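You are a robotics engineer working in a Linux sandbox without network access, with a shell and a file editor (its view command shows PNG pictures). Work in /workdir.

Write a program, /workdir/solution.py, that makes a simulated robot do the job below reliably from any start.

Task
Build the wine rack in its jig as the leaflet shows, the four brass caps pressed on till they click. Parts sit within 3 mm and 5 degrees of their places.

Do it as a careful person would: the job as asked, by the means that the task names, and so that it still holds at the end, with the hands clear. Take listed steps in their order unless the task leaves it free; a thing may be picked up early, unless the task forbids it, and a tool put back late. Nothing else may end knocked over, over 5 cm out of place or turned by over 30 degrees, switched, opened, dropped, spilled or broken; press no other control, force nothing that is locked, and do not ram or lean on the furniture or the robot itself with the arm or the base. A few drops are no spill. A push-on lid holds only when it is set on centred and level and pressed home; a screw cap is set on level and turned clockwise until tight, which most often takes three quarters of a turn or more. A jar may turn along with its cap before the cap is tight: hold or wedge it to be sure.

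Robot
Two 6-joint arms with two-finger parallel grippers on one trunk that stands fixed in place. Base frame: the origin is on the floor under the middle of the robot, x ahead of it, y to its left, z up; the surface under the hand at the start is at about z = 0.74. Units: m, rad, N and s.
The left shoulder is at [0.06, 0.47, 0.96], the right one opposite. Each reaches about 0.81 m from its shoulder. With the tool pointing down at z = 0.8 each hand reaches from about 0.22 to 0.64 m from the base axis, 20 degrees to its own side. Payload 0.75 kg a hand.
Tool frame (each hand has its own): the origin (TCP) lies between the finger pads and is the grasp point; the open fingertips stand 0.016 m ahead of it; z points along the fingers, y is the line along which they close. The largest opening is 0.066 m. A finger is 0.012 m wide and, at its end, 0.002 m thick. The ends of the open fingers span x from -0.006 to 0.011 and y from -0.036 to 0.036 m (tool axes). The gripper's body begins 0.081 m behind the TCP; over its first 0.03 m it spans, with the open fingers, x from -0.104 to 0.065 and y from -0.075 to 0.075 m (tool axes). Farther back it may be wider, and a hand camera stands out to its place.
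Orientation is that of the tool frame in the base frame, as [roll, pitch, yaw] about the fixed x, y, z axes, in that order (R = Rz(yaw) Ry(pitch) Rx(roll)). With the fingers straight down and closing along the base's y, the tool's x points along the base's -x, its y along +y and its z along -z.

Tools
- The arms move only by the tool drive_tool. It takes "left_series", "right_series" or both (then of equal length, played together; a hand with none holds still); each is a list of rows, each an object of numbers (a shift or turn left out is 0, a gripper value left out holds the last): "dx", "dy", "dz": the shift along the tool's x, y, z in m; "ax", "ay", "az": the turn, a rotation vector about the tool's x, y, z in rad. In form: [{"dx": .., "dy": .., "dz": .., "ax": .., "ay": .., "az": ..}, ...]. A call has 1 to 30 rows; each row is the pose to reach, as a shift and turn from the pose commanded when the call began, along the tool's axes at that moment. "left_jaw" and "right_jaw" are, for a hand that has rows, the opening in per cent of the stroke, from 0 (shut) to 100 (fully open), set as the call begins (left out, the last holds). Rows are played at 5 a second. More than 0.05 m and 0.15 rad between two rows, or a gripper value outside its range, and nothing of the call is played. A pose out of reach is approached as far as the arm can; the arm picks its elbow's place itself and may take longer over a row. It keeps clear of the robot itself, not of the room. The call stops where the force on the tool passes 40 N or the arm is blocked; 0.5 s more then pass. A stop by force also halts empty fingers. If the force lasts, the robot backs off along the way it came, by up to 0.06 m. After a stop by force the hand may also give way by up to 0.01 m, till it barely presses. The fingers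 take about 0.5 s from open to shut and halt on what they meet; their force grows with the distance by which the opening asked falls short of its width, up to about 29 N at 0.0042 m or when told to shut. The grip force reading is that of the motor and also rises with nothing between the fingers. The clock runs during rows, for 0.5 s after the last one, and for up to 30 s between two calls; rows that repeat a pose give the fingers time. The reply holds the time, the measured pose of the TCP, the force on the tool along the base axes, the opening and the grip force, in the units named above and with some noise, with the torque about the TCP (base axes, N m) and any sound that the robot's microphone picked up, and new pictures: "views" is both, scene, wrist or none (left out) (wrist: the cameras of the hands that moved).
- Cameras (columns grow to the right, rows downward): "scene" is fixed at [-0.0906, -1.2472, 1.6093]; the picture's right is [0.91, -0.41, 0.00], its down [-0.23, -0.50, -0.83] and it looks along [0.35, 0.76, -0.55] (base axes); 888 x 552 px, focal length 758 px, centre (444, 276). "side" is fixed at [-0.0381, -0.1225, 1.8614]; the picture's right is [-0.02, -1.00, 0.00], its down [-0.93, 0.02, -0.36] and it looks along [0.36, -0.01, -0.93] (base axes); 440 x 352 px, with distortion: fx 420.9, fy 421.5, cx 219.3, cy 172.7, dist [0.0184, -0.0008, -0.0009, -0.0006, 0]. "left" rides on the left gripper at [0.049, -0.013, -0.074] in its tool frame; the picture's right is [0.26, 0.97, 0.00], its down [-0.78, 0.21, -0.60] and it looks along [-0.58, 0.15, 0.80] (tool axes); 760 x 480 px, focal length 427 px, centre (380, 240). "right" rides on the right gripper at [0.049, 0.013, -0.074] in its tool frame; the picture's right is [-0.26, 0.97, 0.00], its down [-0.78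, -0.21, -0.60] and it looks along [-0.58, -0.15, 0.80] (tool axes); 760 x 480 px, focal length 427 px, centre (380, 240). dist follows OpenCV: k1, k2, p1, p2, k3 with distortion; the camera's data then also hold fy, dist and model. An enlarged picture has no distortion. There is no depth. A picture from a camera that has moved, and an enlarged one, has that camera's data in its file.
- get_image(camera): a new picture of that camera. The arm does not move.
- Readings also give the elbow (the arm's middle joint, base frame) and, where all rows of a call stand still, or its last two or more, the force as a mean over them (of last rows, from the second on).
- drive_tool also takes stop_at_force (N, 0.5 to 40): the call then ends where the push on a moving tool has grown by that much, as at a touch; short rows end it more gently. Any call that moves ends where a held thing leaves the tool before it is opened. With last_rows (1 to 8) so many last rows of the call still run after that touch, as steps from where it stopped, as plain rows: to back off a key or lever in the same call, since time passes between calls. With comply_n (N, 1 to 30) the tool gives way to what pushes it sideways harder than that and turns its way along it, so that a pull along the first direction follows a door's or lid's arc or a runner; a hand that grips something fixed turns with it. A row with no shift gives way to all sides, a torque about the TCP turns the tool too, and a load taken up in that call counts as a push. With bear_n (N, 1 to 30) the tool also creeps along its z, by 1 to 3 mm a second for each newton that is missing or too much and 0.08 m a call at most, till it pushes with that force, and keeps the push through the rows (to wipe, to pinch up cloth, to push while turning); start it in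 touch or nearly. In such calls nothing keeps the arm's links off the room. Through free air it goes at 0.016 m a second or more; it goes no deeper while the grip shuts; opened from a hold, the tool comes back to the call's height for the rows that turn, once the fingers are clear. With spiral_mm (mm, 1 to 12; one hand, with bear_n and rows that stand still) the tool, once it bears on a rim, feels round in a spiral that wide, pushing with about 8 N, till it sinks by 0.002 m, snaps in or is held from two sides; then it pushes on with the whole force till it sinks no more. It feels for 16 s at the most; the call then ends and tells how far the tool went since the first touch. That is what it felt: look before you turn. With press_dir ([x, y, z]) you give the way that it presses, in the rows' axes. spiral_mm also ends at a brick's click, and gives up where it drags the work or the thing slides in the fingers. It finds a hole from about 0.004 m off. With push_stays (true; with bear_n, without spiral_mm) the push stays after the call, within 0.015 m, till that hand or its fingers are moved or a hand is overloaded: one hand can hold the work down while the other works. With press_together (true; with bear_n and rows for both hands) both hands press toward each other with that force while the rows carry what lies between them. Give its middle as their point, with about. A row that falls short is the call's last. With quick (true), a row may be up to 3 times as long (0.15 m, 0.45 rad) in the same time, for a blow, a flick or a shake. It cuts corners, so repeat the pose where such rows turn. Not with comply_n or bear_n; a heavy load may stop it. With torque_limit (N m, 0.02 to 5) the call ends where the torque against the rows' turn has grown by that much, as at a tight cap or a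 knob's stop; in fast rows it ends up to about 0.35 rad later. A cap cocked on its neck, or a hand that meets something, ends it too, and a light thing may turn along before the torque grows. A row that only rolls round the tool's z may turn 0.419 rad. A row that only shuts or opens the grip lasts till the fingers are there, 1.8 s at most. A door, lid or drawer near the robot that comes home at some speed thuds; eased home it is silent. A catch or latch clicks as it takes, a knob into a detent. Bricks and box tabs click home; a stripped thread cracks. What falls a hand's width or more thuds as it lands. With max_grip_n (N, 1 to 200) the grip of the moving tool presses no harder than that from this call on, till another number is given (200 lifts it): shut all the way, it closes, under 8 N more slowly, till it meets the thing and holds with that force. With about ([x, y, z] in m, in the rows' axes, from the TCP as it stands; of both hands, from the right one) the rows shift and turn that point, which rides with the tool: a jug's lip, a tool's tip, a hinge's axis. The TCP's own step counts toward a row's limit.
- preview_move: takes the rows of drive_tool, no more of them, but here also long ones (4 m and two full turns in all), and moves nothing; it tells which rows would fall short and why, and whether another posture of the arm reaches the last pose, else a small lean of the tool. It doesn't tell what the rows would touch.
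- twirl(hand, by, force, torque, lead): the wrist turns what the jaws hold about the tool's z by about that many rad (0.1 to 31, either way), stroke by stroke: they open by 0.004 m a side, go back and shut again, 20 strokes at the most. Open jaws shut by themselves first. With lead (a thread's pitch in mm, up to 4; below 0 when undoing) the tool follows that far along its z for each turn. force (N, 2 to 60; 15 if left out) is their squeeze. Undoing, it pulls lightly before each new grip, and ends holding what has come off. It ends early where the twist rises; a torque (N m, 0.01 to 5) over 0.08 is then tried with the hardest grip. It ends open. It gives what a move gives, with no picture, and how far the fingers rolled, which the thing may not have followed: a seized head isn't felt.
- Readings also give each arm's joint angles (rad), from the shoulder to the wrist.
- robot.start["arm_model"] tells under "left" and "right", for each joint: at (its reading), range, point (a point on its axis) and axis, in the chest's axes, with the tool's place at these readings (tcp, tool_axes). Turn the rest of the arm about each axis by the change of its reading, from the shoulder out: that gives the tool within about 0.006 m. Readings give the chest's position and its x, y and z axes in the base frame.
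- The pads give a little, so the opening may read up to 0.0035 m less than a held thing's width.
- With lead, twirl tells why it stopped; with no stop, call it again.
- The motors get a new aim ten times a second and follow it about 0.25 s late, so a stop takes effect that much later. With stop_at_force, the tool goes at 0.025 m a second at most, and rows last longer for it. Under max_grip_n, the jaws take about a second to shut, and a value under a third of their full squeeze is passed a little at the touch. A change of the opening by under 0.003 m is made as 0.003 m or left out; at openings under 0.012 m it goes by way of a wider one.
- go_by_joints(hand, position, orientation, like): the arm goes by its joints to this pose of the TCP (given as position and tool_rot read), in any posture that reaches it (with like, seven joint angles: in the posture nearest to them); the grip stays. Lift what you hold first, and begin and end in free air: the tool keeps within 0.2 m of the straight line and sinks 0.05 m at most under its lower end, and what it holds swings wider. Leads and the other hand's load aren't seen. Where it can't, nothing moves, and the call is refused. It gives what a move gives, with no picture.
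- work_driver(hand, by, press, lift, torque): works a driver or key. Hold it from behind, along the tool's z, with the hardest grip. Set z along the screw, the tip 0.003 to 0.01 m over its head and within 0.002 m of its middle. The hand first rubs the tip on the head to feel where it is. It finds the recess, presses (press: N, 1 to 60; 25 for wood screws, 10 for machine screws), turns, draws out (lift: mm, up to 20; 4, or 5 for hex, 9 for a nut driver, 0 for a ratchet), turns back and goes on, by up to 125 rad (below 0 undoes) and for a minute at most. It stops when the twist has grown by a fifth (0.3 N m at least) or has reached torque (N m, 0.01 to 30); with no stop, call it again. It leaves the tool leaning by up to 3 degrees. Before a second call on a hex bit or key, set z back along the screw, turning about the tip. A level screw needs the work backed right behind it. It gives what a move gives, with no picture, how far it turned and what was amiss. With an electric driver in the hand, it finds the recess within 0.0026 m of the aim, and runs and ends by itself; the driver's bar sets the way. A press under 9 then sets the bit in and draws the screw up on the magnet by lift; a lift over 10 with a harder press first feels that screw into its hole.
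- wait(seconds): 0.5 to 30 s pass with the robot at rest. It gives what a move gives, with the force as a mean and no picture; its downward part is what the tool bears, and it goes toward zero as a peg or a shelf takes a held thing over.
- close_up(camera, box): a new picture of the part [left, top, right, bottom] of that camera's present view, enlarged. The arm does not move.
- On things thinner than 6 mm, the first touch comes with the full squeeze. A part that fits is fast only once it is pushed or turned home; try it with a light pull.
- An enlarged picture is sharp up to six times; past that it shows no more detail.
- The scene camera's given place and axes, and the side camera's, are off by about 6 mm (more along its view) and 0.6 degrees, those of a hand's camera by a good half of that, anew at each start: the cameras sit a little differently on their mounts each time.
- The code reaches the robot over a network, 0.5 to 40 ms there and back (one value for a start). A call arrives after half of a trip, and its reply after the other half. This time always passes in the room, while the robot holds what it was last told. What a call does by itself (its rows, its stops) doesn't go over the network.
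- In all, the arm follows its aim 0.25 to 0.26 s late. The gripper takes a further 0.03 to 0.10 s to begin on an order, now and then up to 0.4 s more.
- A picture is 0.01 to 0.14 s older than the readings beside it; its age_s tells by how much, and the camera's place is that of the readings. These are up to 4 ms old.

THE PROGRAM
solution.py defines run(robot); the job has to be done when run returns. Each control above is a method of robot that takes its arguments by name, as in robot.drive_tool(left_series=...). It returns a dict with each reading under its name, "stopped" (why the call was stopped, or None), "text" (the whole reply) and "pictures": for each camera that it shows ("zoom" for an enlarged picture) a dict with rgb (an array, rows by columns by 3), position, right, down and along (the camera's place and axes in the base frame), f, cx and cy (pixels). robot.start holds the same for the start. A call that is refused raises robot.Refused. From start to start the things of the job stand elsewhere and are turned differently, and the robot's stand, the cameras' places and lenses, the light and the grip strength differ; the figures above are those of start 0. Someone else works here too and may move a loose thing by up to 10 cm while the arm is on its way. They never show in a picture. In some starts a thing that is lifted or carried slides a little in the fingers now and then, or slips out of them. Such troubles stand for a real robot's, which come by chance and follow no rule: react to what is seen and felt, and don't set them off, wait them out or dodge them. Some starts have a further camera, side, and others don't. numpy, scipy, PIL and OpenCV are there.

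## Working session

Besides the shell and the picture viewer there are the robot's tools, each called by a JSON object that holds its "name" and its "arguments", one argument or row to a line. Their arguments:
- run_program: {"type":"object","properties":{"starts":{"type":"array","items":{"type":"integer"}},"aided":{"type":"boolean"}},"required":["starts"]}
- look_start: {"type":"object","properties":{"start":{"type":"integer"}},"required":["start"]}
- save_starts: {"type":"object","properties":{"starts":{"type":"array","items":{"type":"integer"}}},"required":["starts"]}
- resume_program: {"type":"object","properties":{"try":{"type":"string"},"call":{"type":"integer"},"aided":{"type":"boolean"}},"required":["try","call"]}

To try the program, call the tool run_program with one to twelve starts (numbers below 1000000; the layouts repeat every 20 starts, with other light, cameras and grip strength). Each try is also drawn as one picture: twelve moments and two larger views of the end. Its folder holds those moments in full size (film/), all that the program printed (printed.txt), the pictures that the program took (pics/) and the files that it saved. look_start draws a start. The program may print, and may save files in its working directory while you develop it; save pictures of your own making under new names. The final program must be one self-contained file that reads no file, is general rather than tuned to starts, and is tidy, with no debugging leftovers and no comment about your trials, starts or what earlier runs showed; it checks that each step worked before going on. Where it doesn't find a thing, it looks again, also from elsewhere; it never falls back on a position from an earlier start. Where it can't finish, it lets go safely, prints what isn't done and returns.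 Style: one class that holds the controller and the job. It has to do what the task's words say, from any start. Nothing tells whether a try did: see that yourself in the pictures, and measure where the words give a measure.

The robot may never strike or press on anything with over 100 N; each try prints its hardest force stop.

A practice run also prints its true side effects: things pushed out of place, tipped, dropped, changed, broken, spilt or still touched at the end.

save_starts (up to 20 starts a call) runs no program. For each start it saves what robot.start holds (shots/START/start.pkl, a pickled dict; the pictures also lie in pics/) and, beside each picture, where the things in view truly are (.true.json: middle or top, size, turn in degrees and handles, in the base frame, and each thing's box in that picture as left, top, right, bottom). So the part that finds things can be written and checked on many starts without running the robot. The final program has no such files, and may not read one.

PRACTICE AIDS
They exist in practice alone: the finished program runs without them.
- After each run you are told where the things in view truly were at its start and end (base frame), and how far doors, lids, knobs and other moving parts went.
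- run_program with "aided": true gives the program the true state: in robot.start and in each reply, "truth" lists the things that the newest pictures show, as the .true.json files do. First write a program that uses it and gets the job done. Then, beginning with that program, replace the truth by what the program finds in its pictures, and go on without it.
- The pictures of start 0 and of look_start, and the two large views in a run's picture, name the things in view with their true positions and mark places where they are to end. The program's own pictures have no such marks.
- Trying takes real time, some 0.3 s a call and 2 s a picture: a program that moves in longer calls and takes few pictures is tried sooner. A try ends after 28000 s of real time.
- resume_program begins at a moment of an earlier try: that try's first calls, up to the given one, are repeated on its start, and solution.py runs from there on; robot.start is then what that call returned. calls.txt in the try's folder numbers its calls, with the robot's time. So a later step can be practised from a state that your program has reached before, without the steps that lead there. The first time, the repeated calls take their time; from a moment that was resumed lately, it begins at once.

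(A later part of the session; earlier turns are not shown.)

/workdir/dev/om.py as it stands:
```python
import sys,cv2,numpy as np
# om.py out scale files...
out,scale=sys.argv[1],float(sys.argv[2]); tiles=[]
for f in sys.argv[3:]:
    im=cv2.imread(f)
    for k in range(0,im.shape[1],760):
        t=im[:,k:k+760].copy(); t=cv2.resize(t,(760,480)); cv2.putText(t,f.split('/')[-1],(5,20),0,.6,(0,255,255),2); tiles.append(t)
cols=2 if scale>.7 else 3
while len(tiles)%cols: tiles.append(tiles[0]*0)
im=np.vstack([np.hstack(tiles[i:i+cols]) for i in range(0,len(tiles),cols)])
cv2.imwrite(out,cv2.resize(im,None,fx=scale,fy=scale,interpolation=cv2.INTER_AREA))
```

```bash
cd /workdir/dev; for s in 101 104 106; do echo == $s; grep -n "DROP\|PLAN\|LOSE\|survey\|STOP\|LETGO\|ASIDE\|travel failed\|take False\|EXC" ../runs/036_start$s/dbg.txt | cut -d: -f2- | awk '/DROP /{n=9} n>0||/PLAN none/{print; n--}' | cut -c1-175 | uniq -f2 | head -42; done
```

```text
== 101
193 361 DROP cross [-30.9,-254.2,85.1]
195 363   travel failed right [-0.36 -0.19  0.2   0.13  0.03  2.6 ]
195 363  LOSE cross [-30.2,-254.9,85.0]
207 382 survey [] [('cross', '[-32.9,-260.9,1.9]')]
207 382 PLAN 3 cross right cost 2.0 tilt -63 roll -57 at [-20.0,-7.0,0.0] from [-32.6,-259.0,19.1] to [-160.0,-172.0,4.5] 8.4s
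226 439  LOSE cross [-160.1,-172.2,4.5]
282 525 survey [] []
282 525 PLAN 3 cross right cost 0.0 tilt 12 roll 0 at [-20.0,0.0,-0.1] from [18.5,-338.8,0.5] to [0.0,-104.0,9.0] 4.2s
314 587 PLAN 4 middle right cost 0.0 tilt 6 roll 0 at [20.0,0.0,-0.5] from [90.0,-274.5,-0.1] to [0.0,0.0,9.0] 2.5s
403 749 DROP post [74.5,48.2,59.9]
405 752   travel failed right [-0.27  0.28 -0.63  0.02 -0.62 -0.87]
405 752  LOSE post [74.2,48.6,60.3]
416 772 survey [] []
416 772 PLAN 6 post right cost 2.3 tilt -66 roll 0 at [-0.0,0.0,93.6] from [25.8,29.4,10.1] to [-104.0,-104.0,18.0] 15.0s
447 846 PLAN 7 post left cost 1.0 tilt 60 roll 0 at [0.0,0.0,93.8] from [183.1,124.9,13.7] to [-104.0,104.0,18.0] 8.6s
483 923 PLAN 8 post right cost 0.5 tilt 48 roll 0 at [0.0,0.0,65.1] from [182.5,25.3,13.7] to [104.0,-104.0,18.0] 2.3s
516 983 PLAN 9 post left cost 0.5 tilt 48 roll 0 at [0.0,0.0,65.1] from [183.1,174.4,13.9] to [104.0,104.0,18.0] 1.1s
545 1024 PLAN 10 rail right cost 0.2 tilt 36 roll 0 at [-20.0,0.0,1.0] from [-68.1,-349.9,0.3] to [104.0,0.0,132.0] 2.1s
651 1204 DROP cross [-93.2,-138.0,196.3]
653 1207   travel failed right [ 0.08 -0.34  0.49 -0.11 -0.17 -0.91]
653 1207  LOSE cross [-93.1,-138.2,196.3]
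665 1225 survey [] []
665 1225 PLAN 13 cross right cost 2.2 tilt -174 roll -0 at [20.0,0.0,-7.5] from [-5.8,-212.3,1.0] to [-160.0,-460.0,4.5] 15.3s
671 1268  take False width 30.1
720 1347 survey [] []
720 1347 PLAN 13 cross right cost 2.1 tilt 180 roll -0 at [20.0,0.0,-7.0] from [-13.3,-209.3,1.3] to [-160.0,-172.0,4.5] 15.5s
724 1372  LOSE cross [-13.3,-209.3,1.3]
== 104
113 207 DROP rail [-105.3,18.0,107.6]
115 210   travel failed left [ 0.01 -0.1  -0.03  0.08  0.16  0.16]
115 210  LOSE rail [-105.3,17.8,108.0]
128 231 survey [] [('cross', '[-146.1,35.4,1.9]')]
128 231 PLAN 1 rail right cost 2.2 tilt 6 roll 57 at [20.0,-7.5,0.0] from [-147.8,34.4,13.3] to [-136.0,-532.0,4.5] 6.2s
148 289  LOSE rail [-135.0,-531.9,5.0]
206 377 survey [] []
206 377 PLAN 1 rail right cost 0.3 tilt 24 roll 0 at [-48.0,0.0,0.6] from [-128.7,-532.5,7.9] to [-104.0,0.0,9.0] 2.8s
210 390  LOSE rail [-128.7,-532.5,7.9]
472 860 DROP post [122.7,-67.5,48.9]
474 862   travel failed right [-0.02  0.06 -0.11  0.1  -0.12 -0.26]
474 862  LOSE post [122.7,-68.4,49.5]
486 881 survey [] []
486 881 PLAN 8 post right cost 3.4 tilt 66 roll 0 at [0.0,0.0,93.6] from [182.6,124.8,13.8] to [104.0,-104.0,18.0] 2.1s
518 941 PLAN none
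565 1010 survey [] []
565 1010 PLAN none
== 106
148 266 DROP cross [11.9,254.9,138.5]
150 269   travel failed left [ 0.47 -0.41  0.39 -0.66  0.02 -2.67]
150 269  LOSE cross [11.4,255.0,138.8]
161 285 survey [] [('cross', '[24.7,236.5,1.9]')]
161 285 PLAN 2 cross right cost 3.5 tilt -81 roll -57 at [74.0,-13.3,-0.0] from [24.0,236.9,19.8] to [8.0,-556.0,4.5] 12.6s
185 361  LOSE cross [-9.5,-560.1,9.7]
243 447 survey [] []
243 447 PLAN 2 cross left cost 0.3 tilt -30 roll 0 at [20.0,-0.0,0.8] from [-23.9,323.2,0.8] to [0.0,104.0,9.0] 5.4s
275 518 PLAN 3 cross right cost 0.0 tilt 6 roll 0 at [-20.0,0.0,-0.5] from [20.3,-288.1,0.6] to [0.0,-104.0,9.0] 4.3s
499 914 DROP post [171.4,78.9,59.1]
501 917   travel failed right [-0.12  0.12 -0.24  0.14  0.06 -0.23]
501 917  LOSE post [171.4,79.7,59.7]
512 938 survey ['post'] [('post', '[293.7,71.0,2.0]')]
521 958 survey ['post'] [('post', '[184.4,83.1,2.0]')]
530 981 survey ['post'] [('post', '[294.6,71.2,2.0]')]
539 1008 survey ['post'] [('post', '[294.0,70.8,2.0]')]
539 1008 PLAN none
598 1108 survey ['post'] [('post', '[293.9,70.3,2.0]')]
689 1369 PLAN none
```

```bash
cd /workdir/dev; f(){ awk -v a=$2 '$1>=a' ../runs/036_start$1/dbg.txt | grep "DROP\|PLAN\|LOSE\|survey\|STOP\|LETGO\|ASIDE\|travel failed\|take \|EXC\|release" | cut -c1-175 | uniq -f2; }; f 101 665; echo; f 106 598 | head -40; echo; awk '$1>=665 && $1<=726' ../runs/036_start101/dbg.txt | grep -v "obs True [lr] [0-9.]*mm [0-9.]*d  " | cut -c1-190 | head -20
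```

```text
665 1225 survey [] []
665 1225 PLAN 13 cross right cost 2.2 tilt -174 roll -0 at [20.0,0.0,-7.5] from [-5.8,-212.3,1.0] to [-160.0,-460.0,4.5] 15.3s
671 1268  take False width 30.1
720 1347 survey [] []
720 1347 PLAN 13 cross right cost 2.1 tilt 180 roll -0 at [20.0,0.0,-7.0] from [-13.3,-209.3,1.3] to [-160.0,-172.0,4.5] 15.5s
724 1372  LOSE cross [-13.3,-209.3,1.3]
724 1372  take False width 30.1
734 1390 survey [] []
734 1390 PLAN 13 cross right cost 2.2 tilt 180 roll 0 at [20.0,-0.0,-7.0] from [-9.8,-209.6,1.0] to [-160.0,-172.0,4.5] 16.0s
738 1422  LOSE cross [-9.8,-209.6,1.0]
738 1422  take False width 30.1
748 1439 survey [] []
748 1439 PLAN 13 cross right cost 2.2 tilt -174 roll -0 at [20.0,0.0,-7.5] from [-9.2,-210.0,1.0] to [-112.0,-484.0,4.5] 14.9s
761 1486  take True width 19.2
772 1502  LOSE cross [-110.5,-482.5,8.7]
772 1502  release False [1.5,1.5,4.2]
828 1585 survey [] []
828 1585 PLAN 13 cross right cost 2.9 tilt -6 roll 57 at [-20.0,-7.5,0.0] from [-127.6,-485.6,5.0] to [-160.0,-268.0,4.5] 16.8s
837 1620  take False width 30.1
837 1620 PLAN 13 cross right cost 2.7 tilt -57 roll -57 at [-20.0,-7.5,0.0] from [-128.0,-487.5,5.9] to [-160.0,-268.0,4.5] 15.9s
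841 1644  take False width 30.1
841 1644 PLAN 13 cross right cost 2.8 tilt -51 roll -57 at [-74.0,-12.9,0.0] from [-120.3,-475.6,6.2] to [-160.0,-268.0,4.5] 18.0s
849 1674  take False width 30.1
896 1745 survey [] []
896 1745 PLAN 13 cross right cost 2.7 tilt -51 roll -57 at [-74.0,-12.9,0.0] from [-118.6,-484.0,6.5] to [-160.0,-196.0,4.5] 16.2s
905 1778  take False width 30.1
905 1778 PLAN 13 cross right cost 2.7 tilt -51 roll -57 at [-74.0,-12.9,0.0] from [-120.5,-482.3,6.5] to [-160.0,-268.0,4.5] 19.3s
913 1808  take False width 30.1
913 1808 PLAN 13 cross right cost 2.8 tilt -12 roll 57 at [-20.0,-7.9,0.0] from [-120.8,-479.7,7.1] to [-160.0,-268.0,4.5] 16.6s
922 1841  take False width 30.1
969 1910 survey [] []
969 1910 PLAN 13 cross right cost 2.5 tilt -57 roll -57 at [-74.0,-12.5,0.0] from [-113.3,-484.1,6.9] to [-160.0,-196.0,4.5] 15.3s
979 1949  take False width 30.1
979 1949 PLAN 13 cross right cost 2.6 tilt -57 roll -57 at [-48.0,-7.5,0.0] from [-113.7,-480.8,7.2] to [-160.0,-196.0,4.5] 14.7s
987 1974  take False width 30.1

598 1108 survey ['post'] [('post', '[293.9,70.3,2.0]')]
607 1138 survey ['post'] [('post', '[293.9,70.7,2.0]')]
616 1166 survey ['post'] [('post', '[293.7,70.8,2.0]')]
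625 1196 survey [] [('post', '[293.2,71.0,2.0]')]
625 1196 PLAN 9 post right cost 2.4 tilt 60 roll 0 at [0.0,0.0,64.8] from [301.6,61.4,28.7] to [104.0,104.0,18.0] 17.3s
629 1234  LOSE post [301.6,61.4,28.7]
629 1234  take False width 30.0
648 1263 survey [] []
648 1263 PLAN 9 post right cost 4.5 tilt 60 roll 0 at [0.0,0.0,64.8] from [302.7,62.6,24.9] to [104.0,104.0,18.0] 11.5s
652 1284  LOSE post [302.7,62.6,24.9]
652 1284  take False width 30.0
662 1300 survey ['post'] [('post', '[270.8,73.5,2.0]')]
671 1321 survey ['post'] [('post', '[181.3,83.7,2.0]')]
680 1344 survey ['post'] [('post', '[180.9,83.9,2.0]')]
689 1369 survey ['post'] [('post', '[180.6,78.0,2.0]')]
689 1369 PLAN none
747 1464 survey ['post'] [('post', '[283.6,71.3,2.0]')]
756 1489 survey ['post'] [('post', '[293.8,70.7,2.0]')]
765 1516 survey [] [('post', '[294.3,70.7,2.0]')]
765 1516 PLAN 9 post right cost 2.9 tilt 60 roll 0 at [0.0,0.0,79.8] from [303.7,64.9,17.9] to [104.0,104.0,18.0] 8.3s
769 1550  LOSE post [303.7,64.9,17.9]
769 1550  take False width 30.0
779 1567 survey [] []
779 1567 PLAN 9 post right cost 2.3 tilt 48 roll 0 at [0.0,0.0,80.1] from [304.5,67.1,11.1] to [104.0,104.0,18.0] 13.0s
783 1588  LOSE post [304.5,67.1,11.1]
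783 1588  take False width 30.0
793 1605 survey [] []
793 1605 PLAN 9 post right cost 1.7 tilt 48 roll 0 at [0.0,0.0,80.1] from [306.1,68.7,4.9] to [104.0,104.0,18.0] 11.1s
802 1631  take True width 18.6
930 1764  ASIDE
942 1787  release True [-0.5,-1.1,0.0]
989 1857 survey [] []
989 1857 PLAN 9 post right cost 0.3 tilt 48 roll 0 at [0.0,0.0,50.1] from [103.4,-186.1,2.0] to [104.0,104.0,18.0] 1.5s
998 1873  take True width 18.2
1044 1930  ASIDE
1089 1997  release True [-0.2,-0.4,0.0]
1089 1997 PLAN 9 post right cost 0.8 tilt 60 roll 0 at [0.0,0.0,93.8] from [151.8,-187.4,2.0] to [104.0,104.0,18.0] 2.3s
1098 2011  take True width 18.6
1167 2092  ASIDE
1202 2147    STOP SHORT , approached as far as the arm can: row 9 (row 9: joint 2, 5 at its end (1 is at the shoulder); short by 0.004 m and 0.017 rad)

665 1225 survey [] []
665 1225 PLAN 13 cross right cost 2.2 tilt -174 roll -0 at [20.0,0.0,-7.5] from [-5.8,-212.3,1.0] to [-160.0,-460.0,4.5] 15.3s
671 1268   obs True r 0.3mm 0.05d part [-1.6,-6.3,-0.0] [0.0, 0.0, -2.8]  [sup 0.48 part 81,87/226 fill 0.97] 0.3s
671 1268  take False width 30.1
714 1340   obs False r 0.0mm 0.00d  0.1s
720 1347 survey [] []
720 1347 PLAN 13 cross right cost 2.1 tilt 180 roll -0 at [20.0,0.0,-7.0] from [-13.3,-209.3,1.3] to [-160.0,-172.0,4.5] 15.5s
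724 1372   obs False r 0.0mm 0.00d part [0.0,-0.0,0.0] [-0.0, -0.0, 0.0]  [sup 0.53 part 47,67/162 fill 0.94] [sup 0.53 part 49,70/160 fill 0.95] [sup 0.51 part 37,43/157 fill 0.94] [sup 0.5
724 1372  LOSE cross [-13.3,-209.3,1.3]
724 1372  take False width 30.1
```

```bash
cd /workdir/dev; r=../runs/036_start101; python3 om.py m1.png 0.66 $r/o0671.jpg $r/o0724.jpg $r/o0738.jpg $r/o0772.jpg $r/o0841.jpg $r/o0849.jpg $r/o0905.jpg $r/o0979.jpg ../runs/036_start106/o0629.jpg ../runs/036_start106/o0769.jpg 2>&1 | tail -1; ls ../runs/036_start106/o08[0-4]*.jpg | head -20 | xargs -n1 basename | tr '\n' ' '; awk '$1>=802 && $1<=850' ../runs/036_start106/dbg.txt | cut -c1-170 | grep -v dip | head -24
```

```text
AttributeError: 'NoneType' object has no attribute 'shape'
o0802.jpg o0810.jpg o0813.jpg o0816.jpg o0819.jpg o0822.jpg o0825.jpg o0828.jpg o0831.jpg o0834.jpg o0837.jpg o0840.jpg o0843.jpg o0846.jpg 802 1631   obs False r 0.0mm 0.00d part [0.0,0.0,0.0] [0.0, 0.0, 0.0]  [sup 0.47 part 74,123/196 fill 0.24] [sup 0.41 part 49,75/171 fill 0.22] [sup 0.42 part 49,74/165 f
802 1631  take True width 18.6
808 1646  watcher True [-157.7,80.0,157.8] 0.4s
810 1646   obs True r 0.3mm 0.06d l 0.4mm 0.08d part [0.3,0.1,-0.3] [0.3, -0.1, 0.4]  [sup 0.62 part 161,233/354 fill 0.54] 0.6s
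811 1648   settle True 1 [[0.1,0.8,0.1],[-0.1,0.5,0.1]]
813 1648   obs True r 0.2mm 0.06d l 0.2mm 0.02d part [0.0,0.0,-0.0] [-0.0, -0.0, -0.0]  [sup 0.62 part 161,227/355 fill 0.53] 0.6s
816 1651   obs True r 0.2mm 0.05d l 0.1mm 0.01d part [0.0,0.0,-0.1] [-0.0, 0.1, 0.0]  [sup 0.62 part 154,215/345 fill 0.62] 1.0s
816 1651  enter True [[0.1,-0.2,6.3],[0.4,-0.2,6.3]]
819 1654   obs True r 0.2mm 0.05d l 0.1mm 0.06d part [0.2,0.0,-0.1] [0.1, -1.3, 0.1]  [sup 0.62 part 156,220/341 fill 0.60] 1.0s
822 1656   obs True r 0.2mm 0.02d l 0.1mm 0.06d part [0.3,-0.0,-0.3] [-0.0, -1.2, 0.0]  [sup 0.62 part 162,226/338 fill 0.61] 1.4s
825 1659   obs True r 0.1mm 0.06d l 0.1mm 0.03d part [0.3,-0.0,-0.2] [-0.0, -1.5, 0.0]  [sup 0.63 part 162,219/334 fill 0.62] 1.1s
825 1659  lower False [[-0.7,-0.7,-8.7],[-0.9,-2.4,-8.7]]
828 1662   obs True r 0.2mm 0.07d l 0.1mm 0.02d part [0.0,-0.0,-0.1] [-0.0, 0.0, 0.0]  [sup 0.64 part 168,228/339 fill 0.57] 0.6s
829 1664   settle True 1 [[0.8,0.8,0.4],[0.5,0.5,0.4]]
831 1664   obs True r 0.1mm 0.05d l 0.1mm 0.00d part [0.0,-0.0,-0.0] [-0.1, -0.0, -0.0]  [sup 0.64 part 167,221/338 fill 0.61] 0.5s
834 1666   obs True r 0.2mm 0.07d l 0.0mm 0.01d part [-0.1,-0.0,0.1] [-0.0, -0.0, -0.0]  [sup 0.63 part 157,213/334 fill 0.61] 1.3s
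834 1666  enter True [[-0.2,0.1,6.5],[-0.1,0.0,6.5]]
837 1669   obs True r 0.3mm 0.04d l 0.1mm 0.01d part [0.3,-0.0,-0.2] [0.0, -1.6, 0.1]  [sup 0.63 part 166,233/332 fill 0.60] 1.3s
840 1672   obs True r 0.1mm 0.05d l 0.1mm 0.01d part [0.5,-0.0,-0.3] [-0.0, -2.4, 0.0]  [sup 0.64 part 167,228/322 fill 0.64] 1.3s
843 1676   obs True r 0.2mm 0.17d l 0.1mm 0.01d part [0.5,-0.0,-0.3] [-0.1, -2.2, -0.0]  [sup 0.65 part 169,227/314 fill 0.60] 1.4s
843 1676  lower False [[-0.6,-0.7,-8.7],[-1.0,-3.5,-8.7]]
846 1679   obs True r 0.4mm 0.10d l 0.1mm 0.01d part [0.0,-0.0,-0.0] [-0.0, 0.0, -0.0]  [sup 0.66 part 176,237/317 fill 0.62] 0.5s
848 1682   settle True 2 [[-1.0,-1.6,-3.6],[-1.1,-0.7,-3.6]]
850 1682   obs True r 0.2mm 0.07d l 0.1mm 0.02d part [0.0,0.0,-0.1] [-0.0, -0.2, -0.0]  [sup 0.66 part 178,237/321 fill 0.65] 0.6s
```

View /workdir/dev/m1.png

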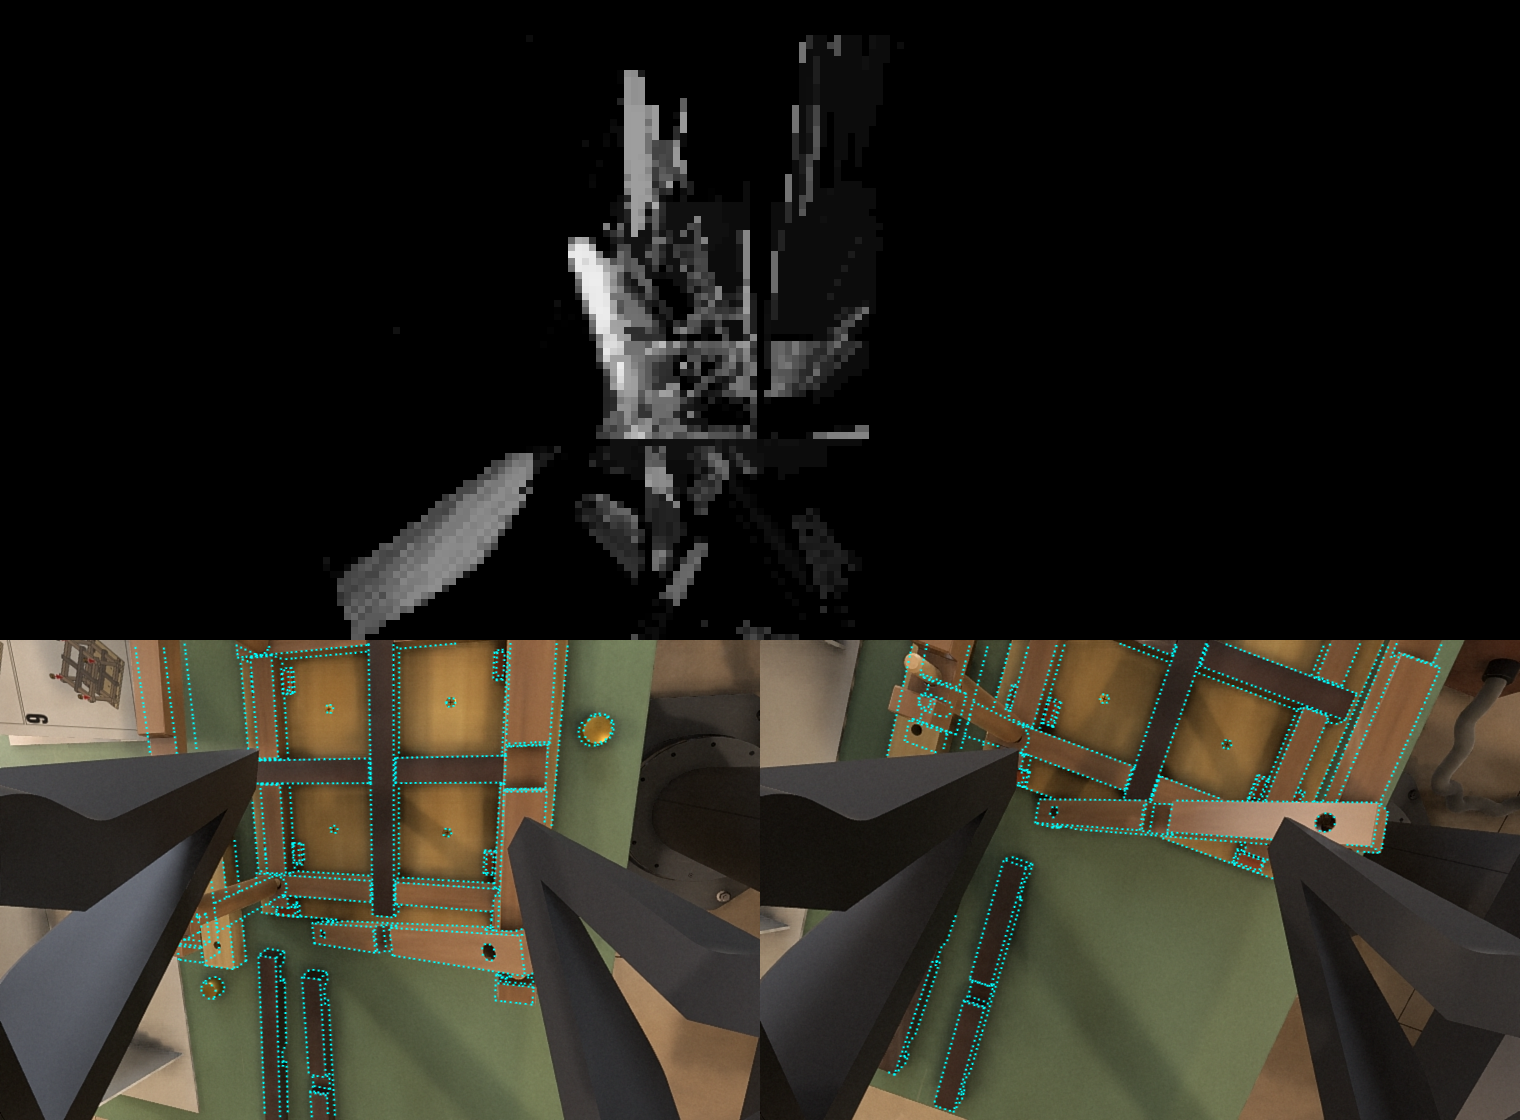

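```bash
cd /workdir/dev; ls; ls src; wc -l src/*; cat mk.sh; cat use.sh; ls ../runs | tail -20
```

```text
__pycache__
a1.py
a10.py
a11.py
a12.py
a13.py
a14.py
a15.py
a16.py
a17.py
a18.py
a19.py
a2.py
a20.py
a21.py
a22.py
a23.pkl
a23.py
a24.py
a25.py
a26.py
a27.py
a28.py
a29.py
a3.py
a30.py
a31.py
a32.py
a33.py
a34.py
a35.py
a36.py
a37.py
a38.py
a39.py
a4.py
a40.py
a41.py
a42.py
a43.py
a44.py
a45.py
a46.py
a47.py
a48.py
a5.py
a6.py
a7.out
a7.py
a8.py
a9.py
body.pkl
dims.py
e100.py
e101.py
e102.py
e103.py
e104.py
e105.py
e106.py
e107.py
e108.py
e109.py
ed.py
final_candidate.py
fingers.pkl
flip.pkl
geo.py
kin.py
lead019.pkl
lg.py
lg.sh
loc0.pkl
loc20.pkl
loose0.pkl
loose1.pkl
loose10.pkl
loose2.pkl
loose3.pkl
loose4.pkl
loose5.pkl
loose6.pkl
loose7.pkl
loose8.pkl
loose9.pkl
m1.png
m2.png
m3.png
mk.sh
mont.py
mounts.pkl
o1
o2
om.py
p.out
p0.out
p1.out
plot.py
prep0.pkl
prep1.pkl
prep10.pkl
prep2.pkl
prep3.pkl
prep4.pkl
prep5.pkl
prep6.pkl
prep7.pkl
prep8.pkl
prep9.pkl
rack.py
res.sh
s0.pkl
s1.pkl
src
src_020
src_021
src_024
src_027
src_031
src_033
st.sh
sv.py
t1.py
t10.py
t11.py
t2.py
t20.py
t21.py
t22.py
t23.py
t24.py
t25.py
t26.py
t27.py
t28.py
t29.py
t3.py
t30.py
t31.py
t32.py
t33.py
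t34.py
t35.py
t36.py
t4.py
t40.py
t41.py
t42.py
t43.py
t44.py
t45.py
t5.py
t6.py
t7.py
t8.py
t9.py
tr.py
u.py
use.sh
v1.py
v2.py
w_dev.py
w_drop.py
w_id.py
w_prev.py
w_survey.py
w_x.py
w_y.py
a_geometry.py
b_shapes.py
c_vision.py
d_arms.py
d_job.py
e_control.py
f_survey.py
g_plan.py
h_work.py
z_end.py
    93 src/a_geometry.py
   197 src/b_shapes.py
   366 src/c_vision.py
    85 src/d_arms.py
    95 src/d_job.py
   361 src/e_control.py
   198 src/f_survey.py
   185 src/g_plan.py
   321 src/h_work.py
     4 src/z_end.py
  1905 total
#!/bin/sh
cd /workdir/dev && cat src/[a-z]_*.py > rack.py
#!/bin/sh
cd /workdir/dev && ./mk.sh && cat rack.py $1 > ../solution.py
034_start84
034_start85
034_start86
034_start87
034_start88
034_start89
034_start91
034_start92
034_start93
034_start94
034_start95
034_start97
035_start84
035_start86
036_start101
036_start102
036_start103
036_start104
036_start105
036_start106
```

```bash
cd /workdir/dev; cp final_candidate.py ../solution.py; cat src/a_geometry.py src/b_shapes.py
```

```text
"""Builds the wine rack in its jig.

Every part has a solid model. Pictures are matched against the edges of these models, which gives the
poses of the parts and of the hands, and so teaches the program how far each arm is from where it reads.
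One hand carries a part while the other hand's camera watches it go into its seat.

Poses are 4 x 4 matrices. The world's origin is the middle of the top of the jig's board, x away from
the robot and z up.
"""
from dataclasses import make_dataclass
from types import SimpleNamespace as Record

import cv2
import numpy as np
from scipy.linalg import block_diag
from scipy.optimize import linear_sum_assignment
from scipy.spatial import ConvexHull
from scipy.spatial.transform import Rotation

MM, DEG = 1e-3, np.pi / 180


# ---------------------------------------------------------------- poses

# A pose within its parent, with the covariance of a small step from it and, for a body, its shape.
Frame = make_dataclass('Frame', ['pose', ('cov', object, None), ('shape', object, None),
                                 ('parent', object, None), ('kind', str, '')], eq=False, repr=False)


def unit(v):
    v = np.asarray(v, float)
    return v / np.maximum(np.linalg.norm(v, axis=-1, keepdims=True), 1e-12)


def shift(x=0., y=0., z=0.):
    T = np.eye(4)
    T[:3, 3] = x, y, z
    return T


def turn(axis, angle):
    """The pose, or poses, turned about one of the three axes."""
    T = np.tile(np.eye(4), np.shape(angle) + (1, 1))
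    i, j = (axis + 1) % 3, (axis + 2) % 3
    T[..., i, i] = T[..., j, j] = np.cos(angle)
    T[..., j, i], T[..., i, j] = np.sin(angle), -np.sin(angle)
    return T


def pose_of(position, R):
    T = shift(*position)
    T[:3, :3] = R
    return T


def inverse(T):
    return np.linalg.inv(T)


def carry(T, points):
    """Points given in the frame T, or in each of several such frames, in the frame above."""
    points = np.asarray(points, float)
    place = T[..., :3, 3] if points.ndim == 1 else T[..., None, :3, 3]
    return points @ np.swapaxes(T[..., :3, :3], -1, -2) + place


def step_pose(step):
    return pose_of(step[:3], Rotation.from_rotvec(step[3:]).as_matrix())


def pose_step(T):
    return np.r_[T[:3, 3], Rotation.from_matrix(T[:3, :3]).as_rotvec()]


def spread(mm, degrees):
    """Covariance of a pose from the deviations of its shifts and turns."""
    return np.diag(np.r_[np.ones(3) * mm * MM, np.ones(3) * degrees * DEG] ** 2)


def lying(T, mm, degrees):
    """Covariance of a pose that is free on the table's plane only."""
    axes = np.kron(np.eye(2), T[:3, :3])
    return axes.T @ spread((mm, mm, .1), (.05, .05, degrees)) @ axes


def world(frame):
    return frame.pose if frame.parent is None else world(frame.parent) @ frame.pose


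def chain(frame):
    return [] if frame is None else [frame] + chain(frame.parent)


# ---------------------------------------------------------------- solid models (sizes in mm)

TABLE, PLY, OAK, DARK, STOP, BRASS, ROBOT, BEECH, CARD = range(9)
PITCH, BAR_LENGTH, BAR_WIDTH, BAR_HEIGHT, NOTCH = 104, 252, 19.8, 18, 20.8
POST_RADIUS, POST_LENGTH, TENON_RADIUS, LOWER_TENON, UPPER_TENON = 9.95, 105, 4, 17, 26
CAP_RADIUS, CAP_HEIGHT, CAP_BORE = 11, 13, 4.7
BOARD, HOLDER, HOLDER_HOLES = (270, 280, 8), (36, 200, 22), (-75, -25, 25, 75)
TABLE_Z = -BOARD[2] * MM
# A finger's cross-section at its root and at its tip: middle x and y, half widths, z.
FINGER = ((.65, 14.5, 18.85, 9.55, -34), (4.7, .9, 5, .9, 16))


def box(lo, hi):
    return np.array([[x, y, z] for x in (lo[0], hi[0]) for y in (lo[1], hi[1]) for z in (lo[2], hi[2])], float)


def skin(corners, gap):
    """Points about gap apart (one for each axis, if need be) over a block whose corners are ordered as by box."""
    corners = np.reshape(corners, (2, 2, 2, 3))
    lengths = [np.linalg.norm(np.diff(corners, axis=k), axis=-1).max() for k in range(3)]
    shares = [np.linspace(0, 1, int(count) + 2) for count in np.divide(lengths, gap)]
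    points = np.einsum('ai,bj,ck,ijkn->abcn', *[np.c_[1 - s, s] for s in shares], corners)
    outside = np.ones(points.shape[:3], bool)
    outside[1:-1, 1:-1, 1:-1] = False
    return points[outside]


def oblong(x, y, hx, hy, z):
    return np.array([[x - hx, y - hy, z], [x + hx, y - hy, z], [x + hx, y + hy, z], [x - hx, y + hy, z]], float)


def ring(radius, z, x=0, y=0, n=24):
    angle = np.arange(n) * 2 * np.pi / n
    return np.c_[x + radius * np.cos(angle), y + radius * np.sin(angle), np.full(n, z)]


def planes_of(points):
    planes = ConvexHull(points).equations
    return planes[np.unique(planes.round(6), axis=0, return_index=True)[1]]


def block_edges(loops):
    """Edges of a convex block given as loops from the bottom up; each is two ends and its faces' normals."""
    stack = [(loops[0] + loops[0].mean(0)) / 2, *loops, (loops[-1] + loops[-1].mean(0)) / 2]
    edges = []
    for below, loop, above in zip(stack, stack[1:], stack[2:]):
        onward = np.roll(loop, -1, 0)
        lower, upper = unit(np.cross(onward - loop, loop - below)), unit(np.cross(onward - loop, above - loop))
        edges.append(np.stack([loop, onward, lower, upper], 1))
        if len(loop) == 4 and above is not stack[-1]:
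            edges.append(np.stack([loop, above, upper, np.roll(upper, 1, 0)], 1))
    return edges


def hole_edges(radius, z, x, y, up):
    rim = ring(radius, z, x, y)
    onward = np.roll(rim, -1, 0)
    return np.stack([rim, onward, np.tile([0., 0, up], (len(rim), 1)), unit([x, y, z] - (rim + onward) / 2)], 1)


def make_shape(pieces, edges=(), cones=(), marks=((0, 0, 0),), notches=()):
    """A shape in metres from convex pieces (material, corners), sharp edges and round walls (r, z, r, z).

    Its marks are the points at which it meets other parts.
    """
    pieces = [(material, corners * MM) for material, corners in pieces]
    edges = np.concatenate([np.zeros((0, 4, 3)), *edges]) * [[MM], [MM], [1], [1]]
    run = edges[:, 1] - edges[:, 0]
    count = np.maximum(np.round(np.linalg.norm(run, axis=1) / MM), 1).astype(int)
    edge = np.repeat(np.arange(len(edges)), count)
    share = (np.arange(len(edge)) - (np.cumsum(count) - count)[edge] + .5) / count[edge]
    corners = np.concatenate([corners for _, corners in pieces])
    lo, hi = corners.min(0), corners.max(0)
    return Record(pieces=[(material, planes_of(corners)) for material, corners in pieces], material=pieces[0][0],
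                  boxes=[(corners.min(0), corners.max(0)) for _, corners in pieces],
                  lo=lo, hi=hi, bounds=planes_of(box(lo, hi)), edges=edges, edge=edge,
                  points=edges[edge, 0] + share[:, None] * run[edge], along=unit(run[edge]),
                  filling=skin(box(lo + (hi - lo) / 8, hi - (hi - lo) / 8), min(hi - lo) / 3 + 2 * MM),
                  cones=np.array(cones) * MM, marks=np.array(marks) * MM, notches=notches)


def blocks_shape(*blocks):
    return make_shape([(ROBOT, box(lo, hi)) for lo, hi in blocks])


def jig_shape():
    loops = [oblong(0, 0, BOARD[0] / 2, BOARD[1] / 2, z) for z in (-BOARD[2], 0)]
    pieces, edges = [(PLY, np.concatenate(loops))], block_edges(loops)
    for sx, sy in ((1, 1), (1, -1), (-1, 1), (-1, -1)):
        edges.append(hole_edges(3.5, 0, sx * 52, sy * 52, 1))
        for x, y, hx, hy in ((PITCH - 15.25, 76, 4.7, 10), (PITCH + 15.25, 76, 4.7, 10), (PITCH, 133, 12, 6.4)):
            loops = [oblong(sx * x, sy * y, hx - cut, hy - cut, z) for cut, z in ((0, 0), (0, 4), (2, 6))]
            pieces.append((STOP, np.concatenate(loops)))
            edges += block_edges(loops)
    return make_shape(pieces, edges)


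def holder_shape():
    loops = [oblong(0, 0, HOLDER[0] / 2, HOLDER[1] / 2, z) for z in (-HOLDER[2], 0)]
    return make_shape([(PLY, np.concatenate(loops))], block_edges(loops))


def bar_shape(material, notches, holes):
    """A bar along x about its middle; notches are 1 for up and -1 for down."""
    end, side, top, half, bevel = BAR_LENGTH / 2, BAR_WIDTH / 2, BAR_HEIGHT / 2, NOTCH / 2, 1
    places = (-PITCH, 0, PITCH)
    profile = []
    for up in (-1, 1):
        wall = ((half + bevel, top), (half, top - bevel), (half, 0))
        cuts = [(x + s * u, up * z) for x, notch in zip(places, notches) if notch == up
                for s in (-1, 1) for u, z in wall[::-s]]
        profile += [(-end, up * top), *cuts, (end, up * top)][::-up]
    near, far = [np.array([[x, y, z] for x, z in profile], float) for y in (-side, side)]
    run = unit(np.roll(near, -1, 0) - near)
    face = np.c_[run[:, 2], run[:, 1], -run[:, 0]]
    edges = [np.stack([p, np.roll(p, -1, 0), face, np.tile([0., y, 0], (len(p), 1))], 1)
             for p, y in ((near, -1), (far, 1))]
    edges.append(np.stack([near, far, face, np.roll(face, 1, 0)], 1))
    if holes:
        edges += [hole_edges(4.55, 0 if notches[0] == up else up * top, x, 0, up)
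                  for x in (-PITCH, PITCH) for up in (-1, 1)]
    limits = [-end, *[x + s * half for x in places for s in (-1, 1)], end]
    pieces = [(material, box((a, -side, -top), (b, side, top))) for a, b in zip(limits[::2], limits[1::2])]
    pieces += [(material, box((x - half, -side, -notch * top), (x + half, side, 0)))
               for x, notch in zip(places, notches)]
    return make_shape(pieces, edges, marks=[(x, 0, 0) for x in places], notches=notches)


def turned_shape(sections, marks, holes=()):
    pieces, edges, cones = [], list(holes), []
    for material, profile in sections:
        pieces.append((material, np.concatenate([ring(r, z, n=16) for r, z in profile])))
        edges += block_edges([ring(r, z) for r, z in profile])
        cones += [a + b for a, b in zip(profile, profile[1:])]
    return make_shape(pieces, edges, cones, marks)


def post_shape():
    """A post along z about its lower shoulder."""
    R, r, low, high = POST_RADIUS, TENON_RADIUS, -LOWER_TENON, POST_LENGTH + UPPER_TENON
    return turned_shape([(OAK, [(R - 1, 0), (R, 1), (R, POST_LENGTH - 1), (R - 1, POST_LENGTH)]),
                         (BEECH, [(r - 1.2, low), (r, low + 1.2), (r, 0)]),
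                         (BEECH, [(r, POST_LENGTH), (r, high - 1.2), (r - 1.2, high)])],
                        [(0, 0, -10), (0, 0, high - 10)])


def cap_shape():
    """A cap along z about the middle of its open end."""
    profile = [(CAP_RADIUS, 0), (CAP_RADIUS, CAP_HEIGHT - 2.5), (CAP_RADIUS - 1.5, CAP_HEIGHT)]
    return turned_shape([(BRASS, profile)], [(0, 0, 0)], [hole_edges(CAP_BORE, 0, 0, 0, -1)])


def finger_shape(side):
    """A finger in the tool's axes, the pad at its tip on the plane y = 0."""
    loops = [oblong(x, side * y, hx, hy, z) for x, y, hx, hy, z in FINGER]
    profile = ((20, -36), (29, -47), (31.5, -55), (29, -62), (20, -70), (-22, -70), (-24, -55), (-19, -36))
    knuckle = [[x, side * y, z] for y in (4, 30) for x, z in profile]
    return make_shape([(ROBOT, np.concatenate(loops)), (ROBOT, np.array(knuckle))], block_edges(loops)[1:])


SHAPES = dict(jig=jig_shape(), holder=holder_shape(), post=post_shape(), cap=cap_shape(),
              rail=bar_shape(OAK, (1, 1, 1), True), cross=bar_shape(OAK, (-1, 1, -1), True),
              middle=bar_shape(DARK, (-1, 1, -1), False), key=bar_shape(DARK, (-1, -1, -1), False))
BARS = ('rail', 'cross', 'middle', 'key')
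PALM = (((-27, -75, -110), (27, 75, -79)), ((-30, -30, -200), (30, 30, -110)),
        ((-106, -24, -138), (-30, 24, -78)), ((27, -26, -98), (65, 26, -66)))


def body(kind, pose, cov=None, parent=None):
    return Frame(pose, cov, SHAPES[kind], parent, kind)


def box_distance(points, lo, hi):
    x, y, z = [np.abs(points[..., k] - (lo[k] + hi[k]) / 2) - (hi[k] - lo[k]) / 2 for k in range(3)]
    outside = np.sqrt(np.maximum(x, 0) ** 2 + np.maximum(y, 0) ** 2 + np.maximum(z, 0) ** 2)
    return outside + np.minimum(np.maximum(np.maximum(x, y), z), 0)


def clearance(points, radii, obstacles, enough=.02):
    """For each set of balls, the least distance from them to the obstacles, up to enough."""
    least = np.full(len(points), enough)
    for first in range(0, len(radii), 64):
        group, reach = points[:, first:first + 64], radii[first:first + 64]
        middle = group.mean(1)
        size = (np.linalg.norm(group - middle[:, None], axis=2) + reach).max(1)
        for obstacle in obstacles:
            back, shape = inverse(world(obstacle)), obstacle.shape
            apart = box_distance(carry(back, middle), shape.lo, shape.hi)
            near = np.flatnonzero((apart < size + least) & (least > -.01))
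            if len(near):
                local = carry(back, group[near])
                i, j = np.nonzero(box_distance(local, shape.lo, shape.hi) < reach + least[near, None])
                distance = np.min([box_distance(local[i, j], *limits) for limits in shape.boxes], 0) - reach[j]
                np.minimum.at(least, near[i], distance)
    return least
```

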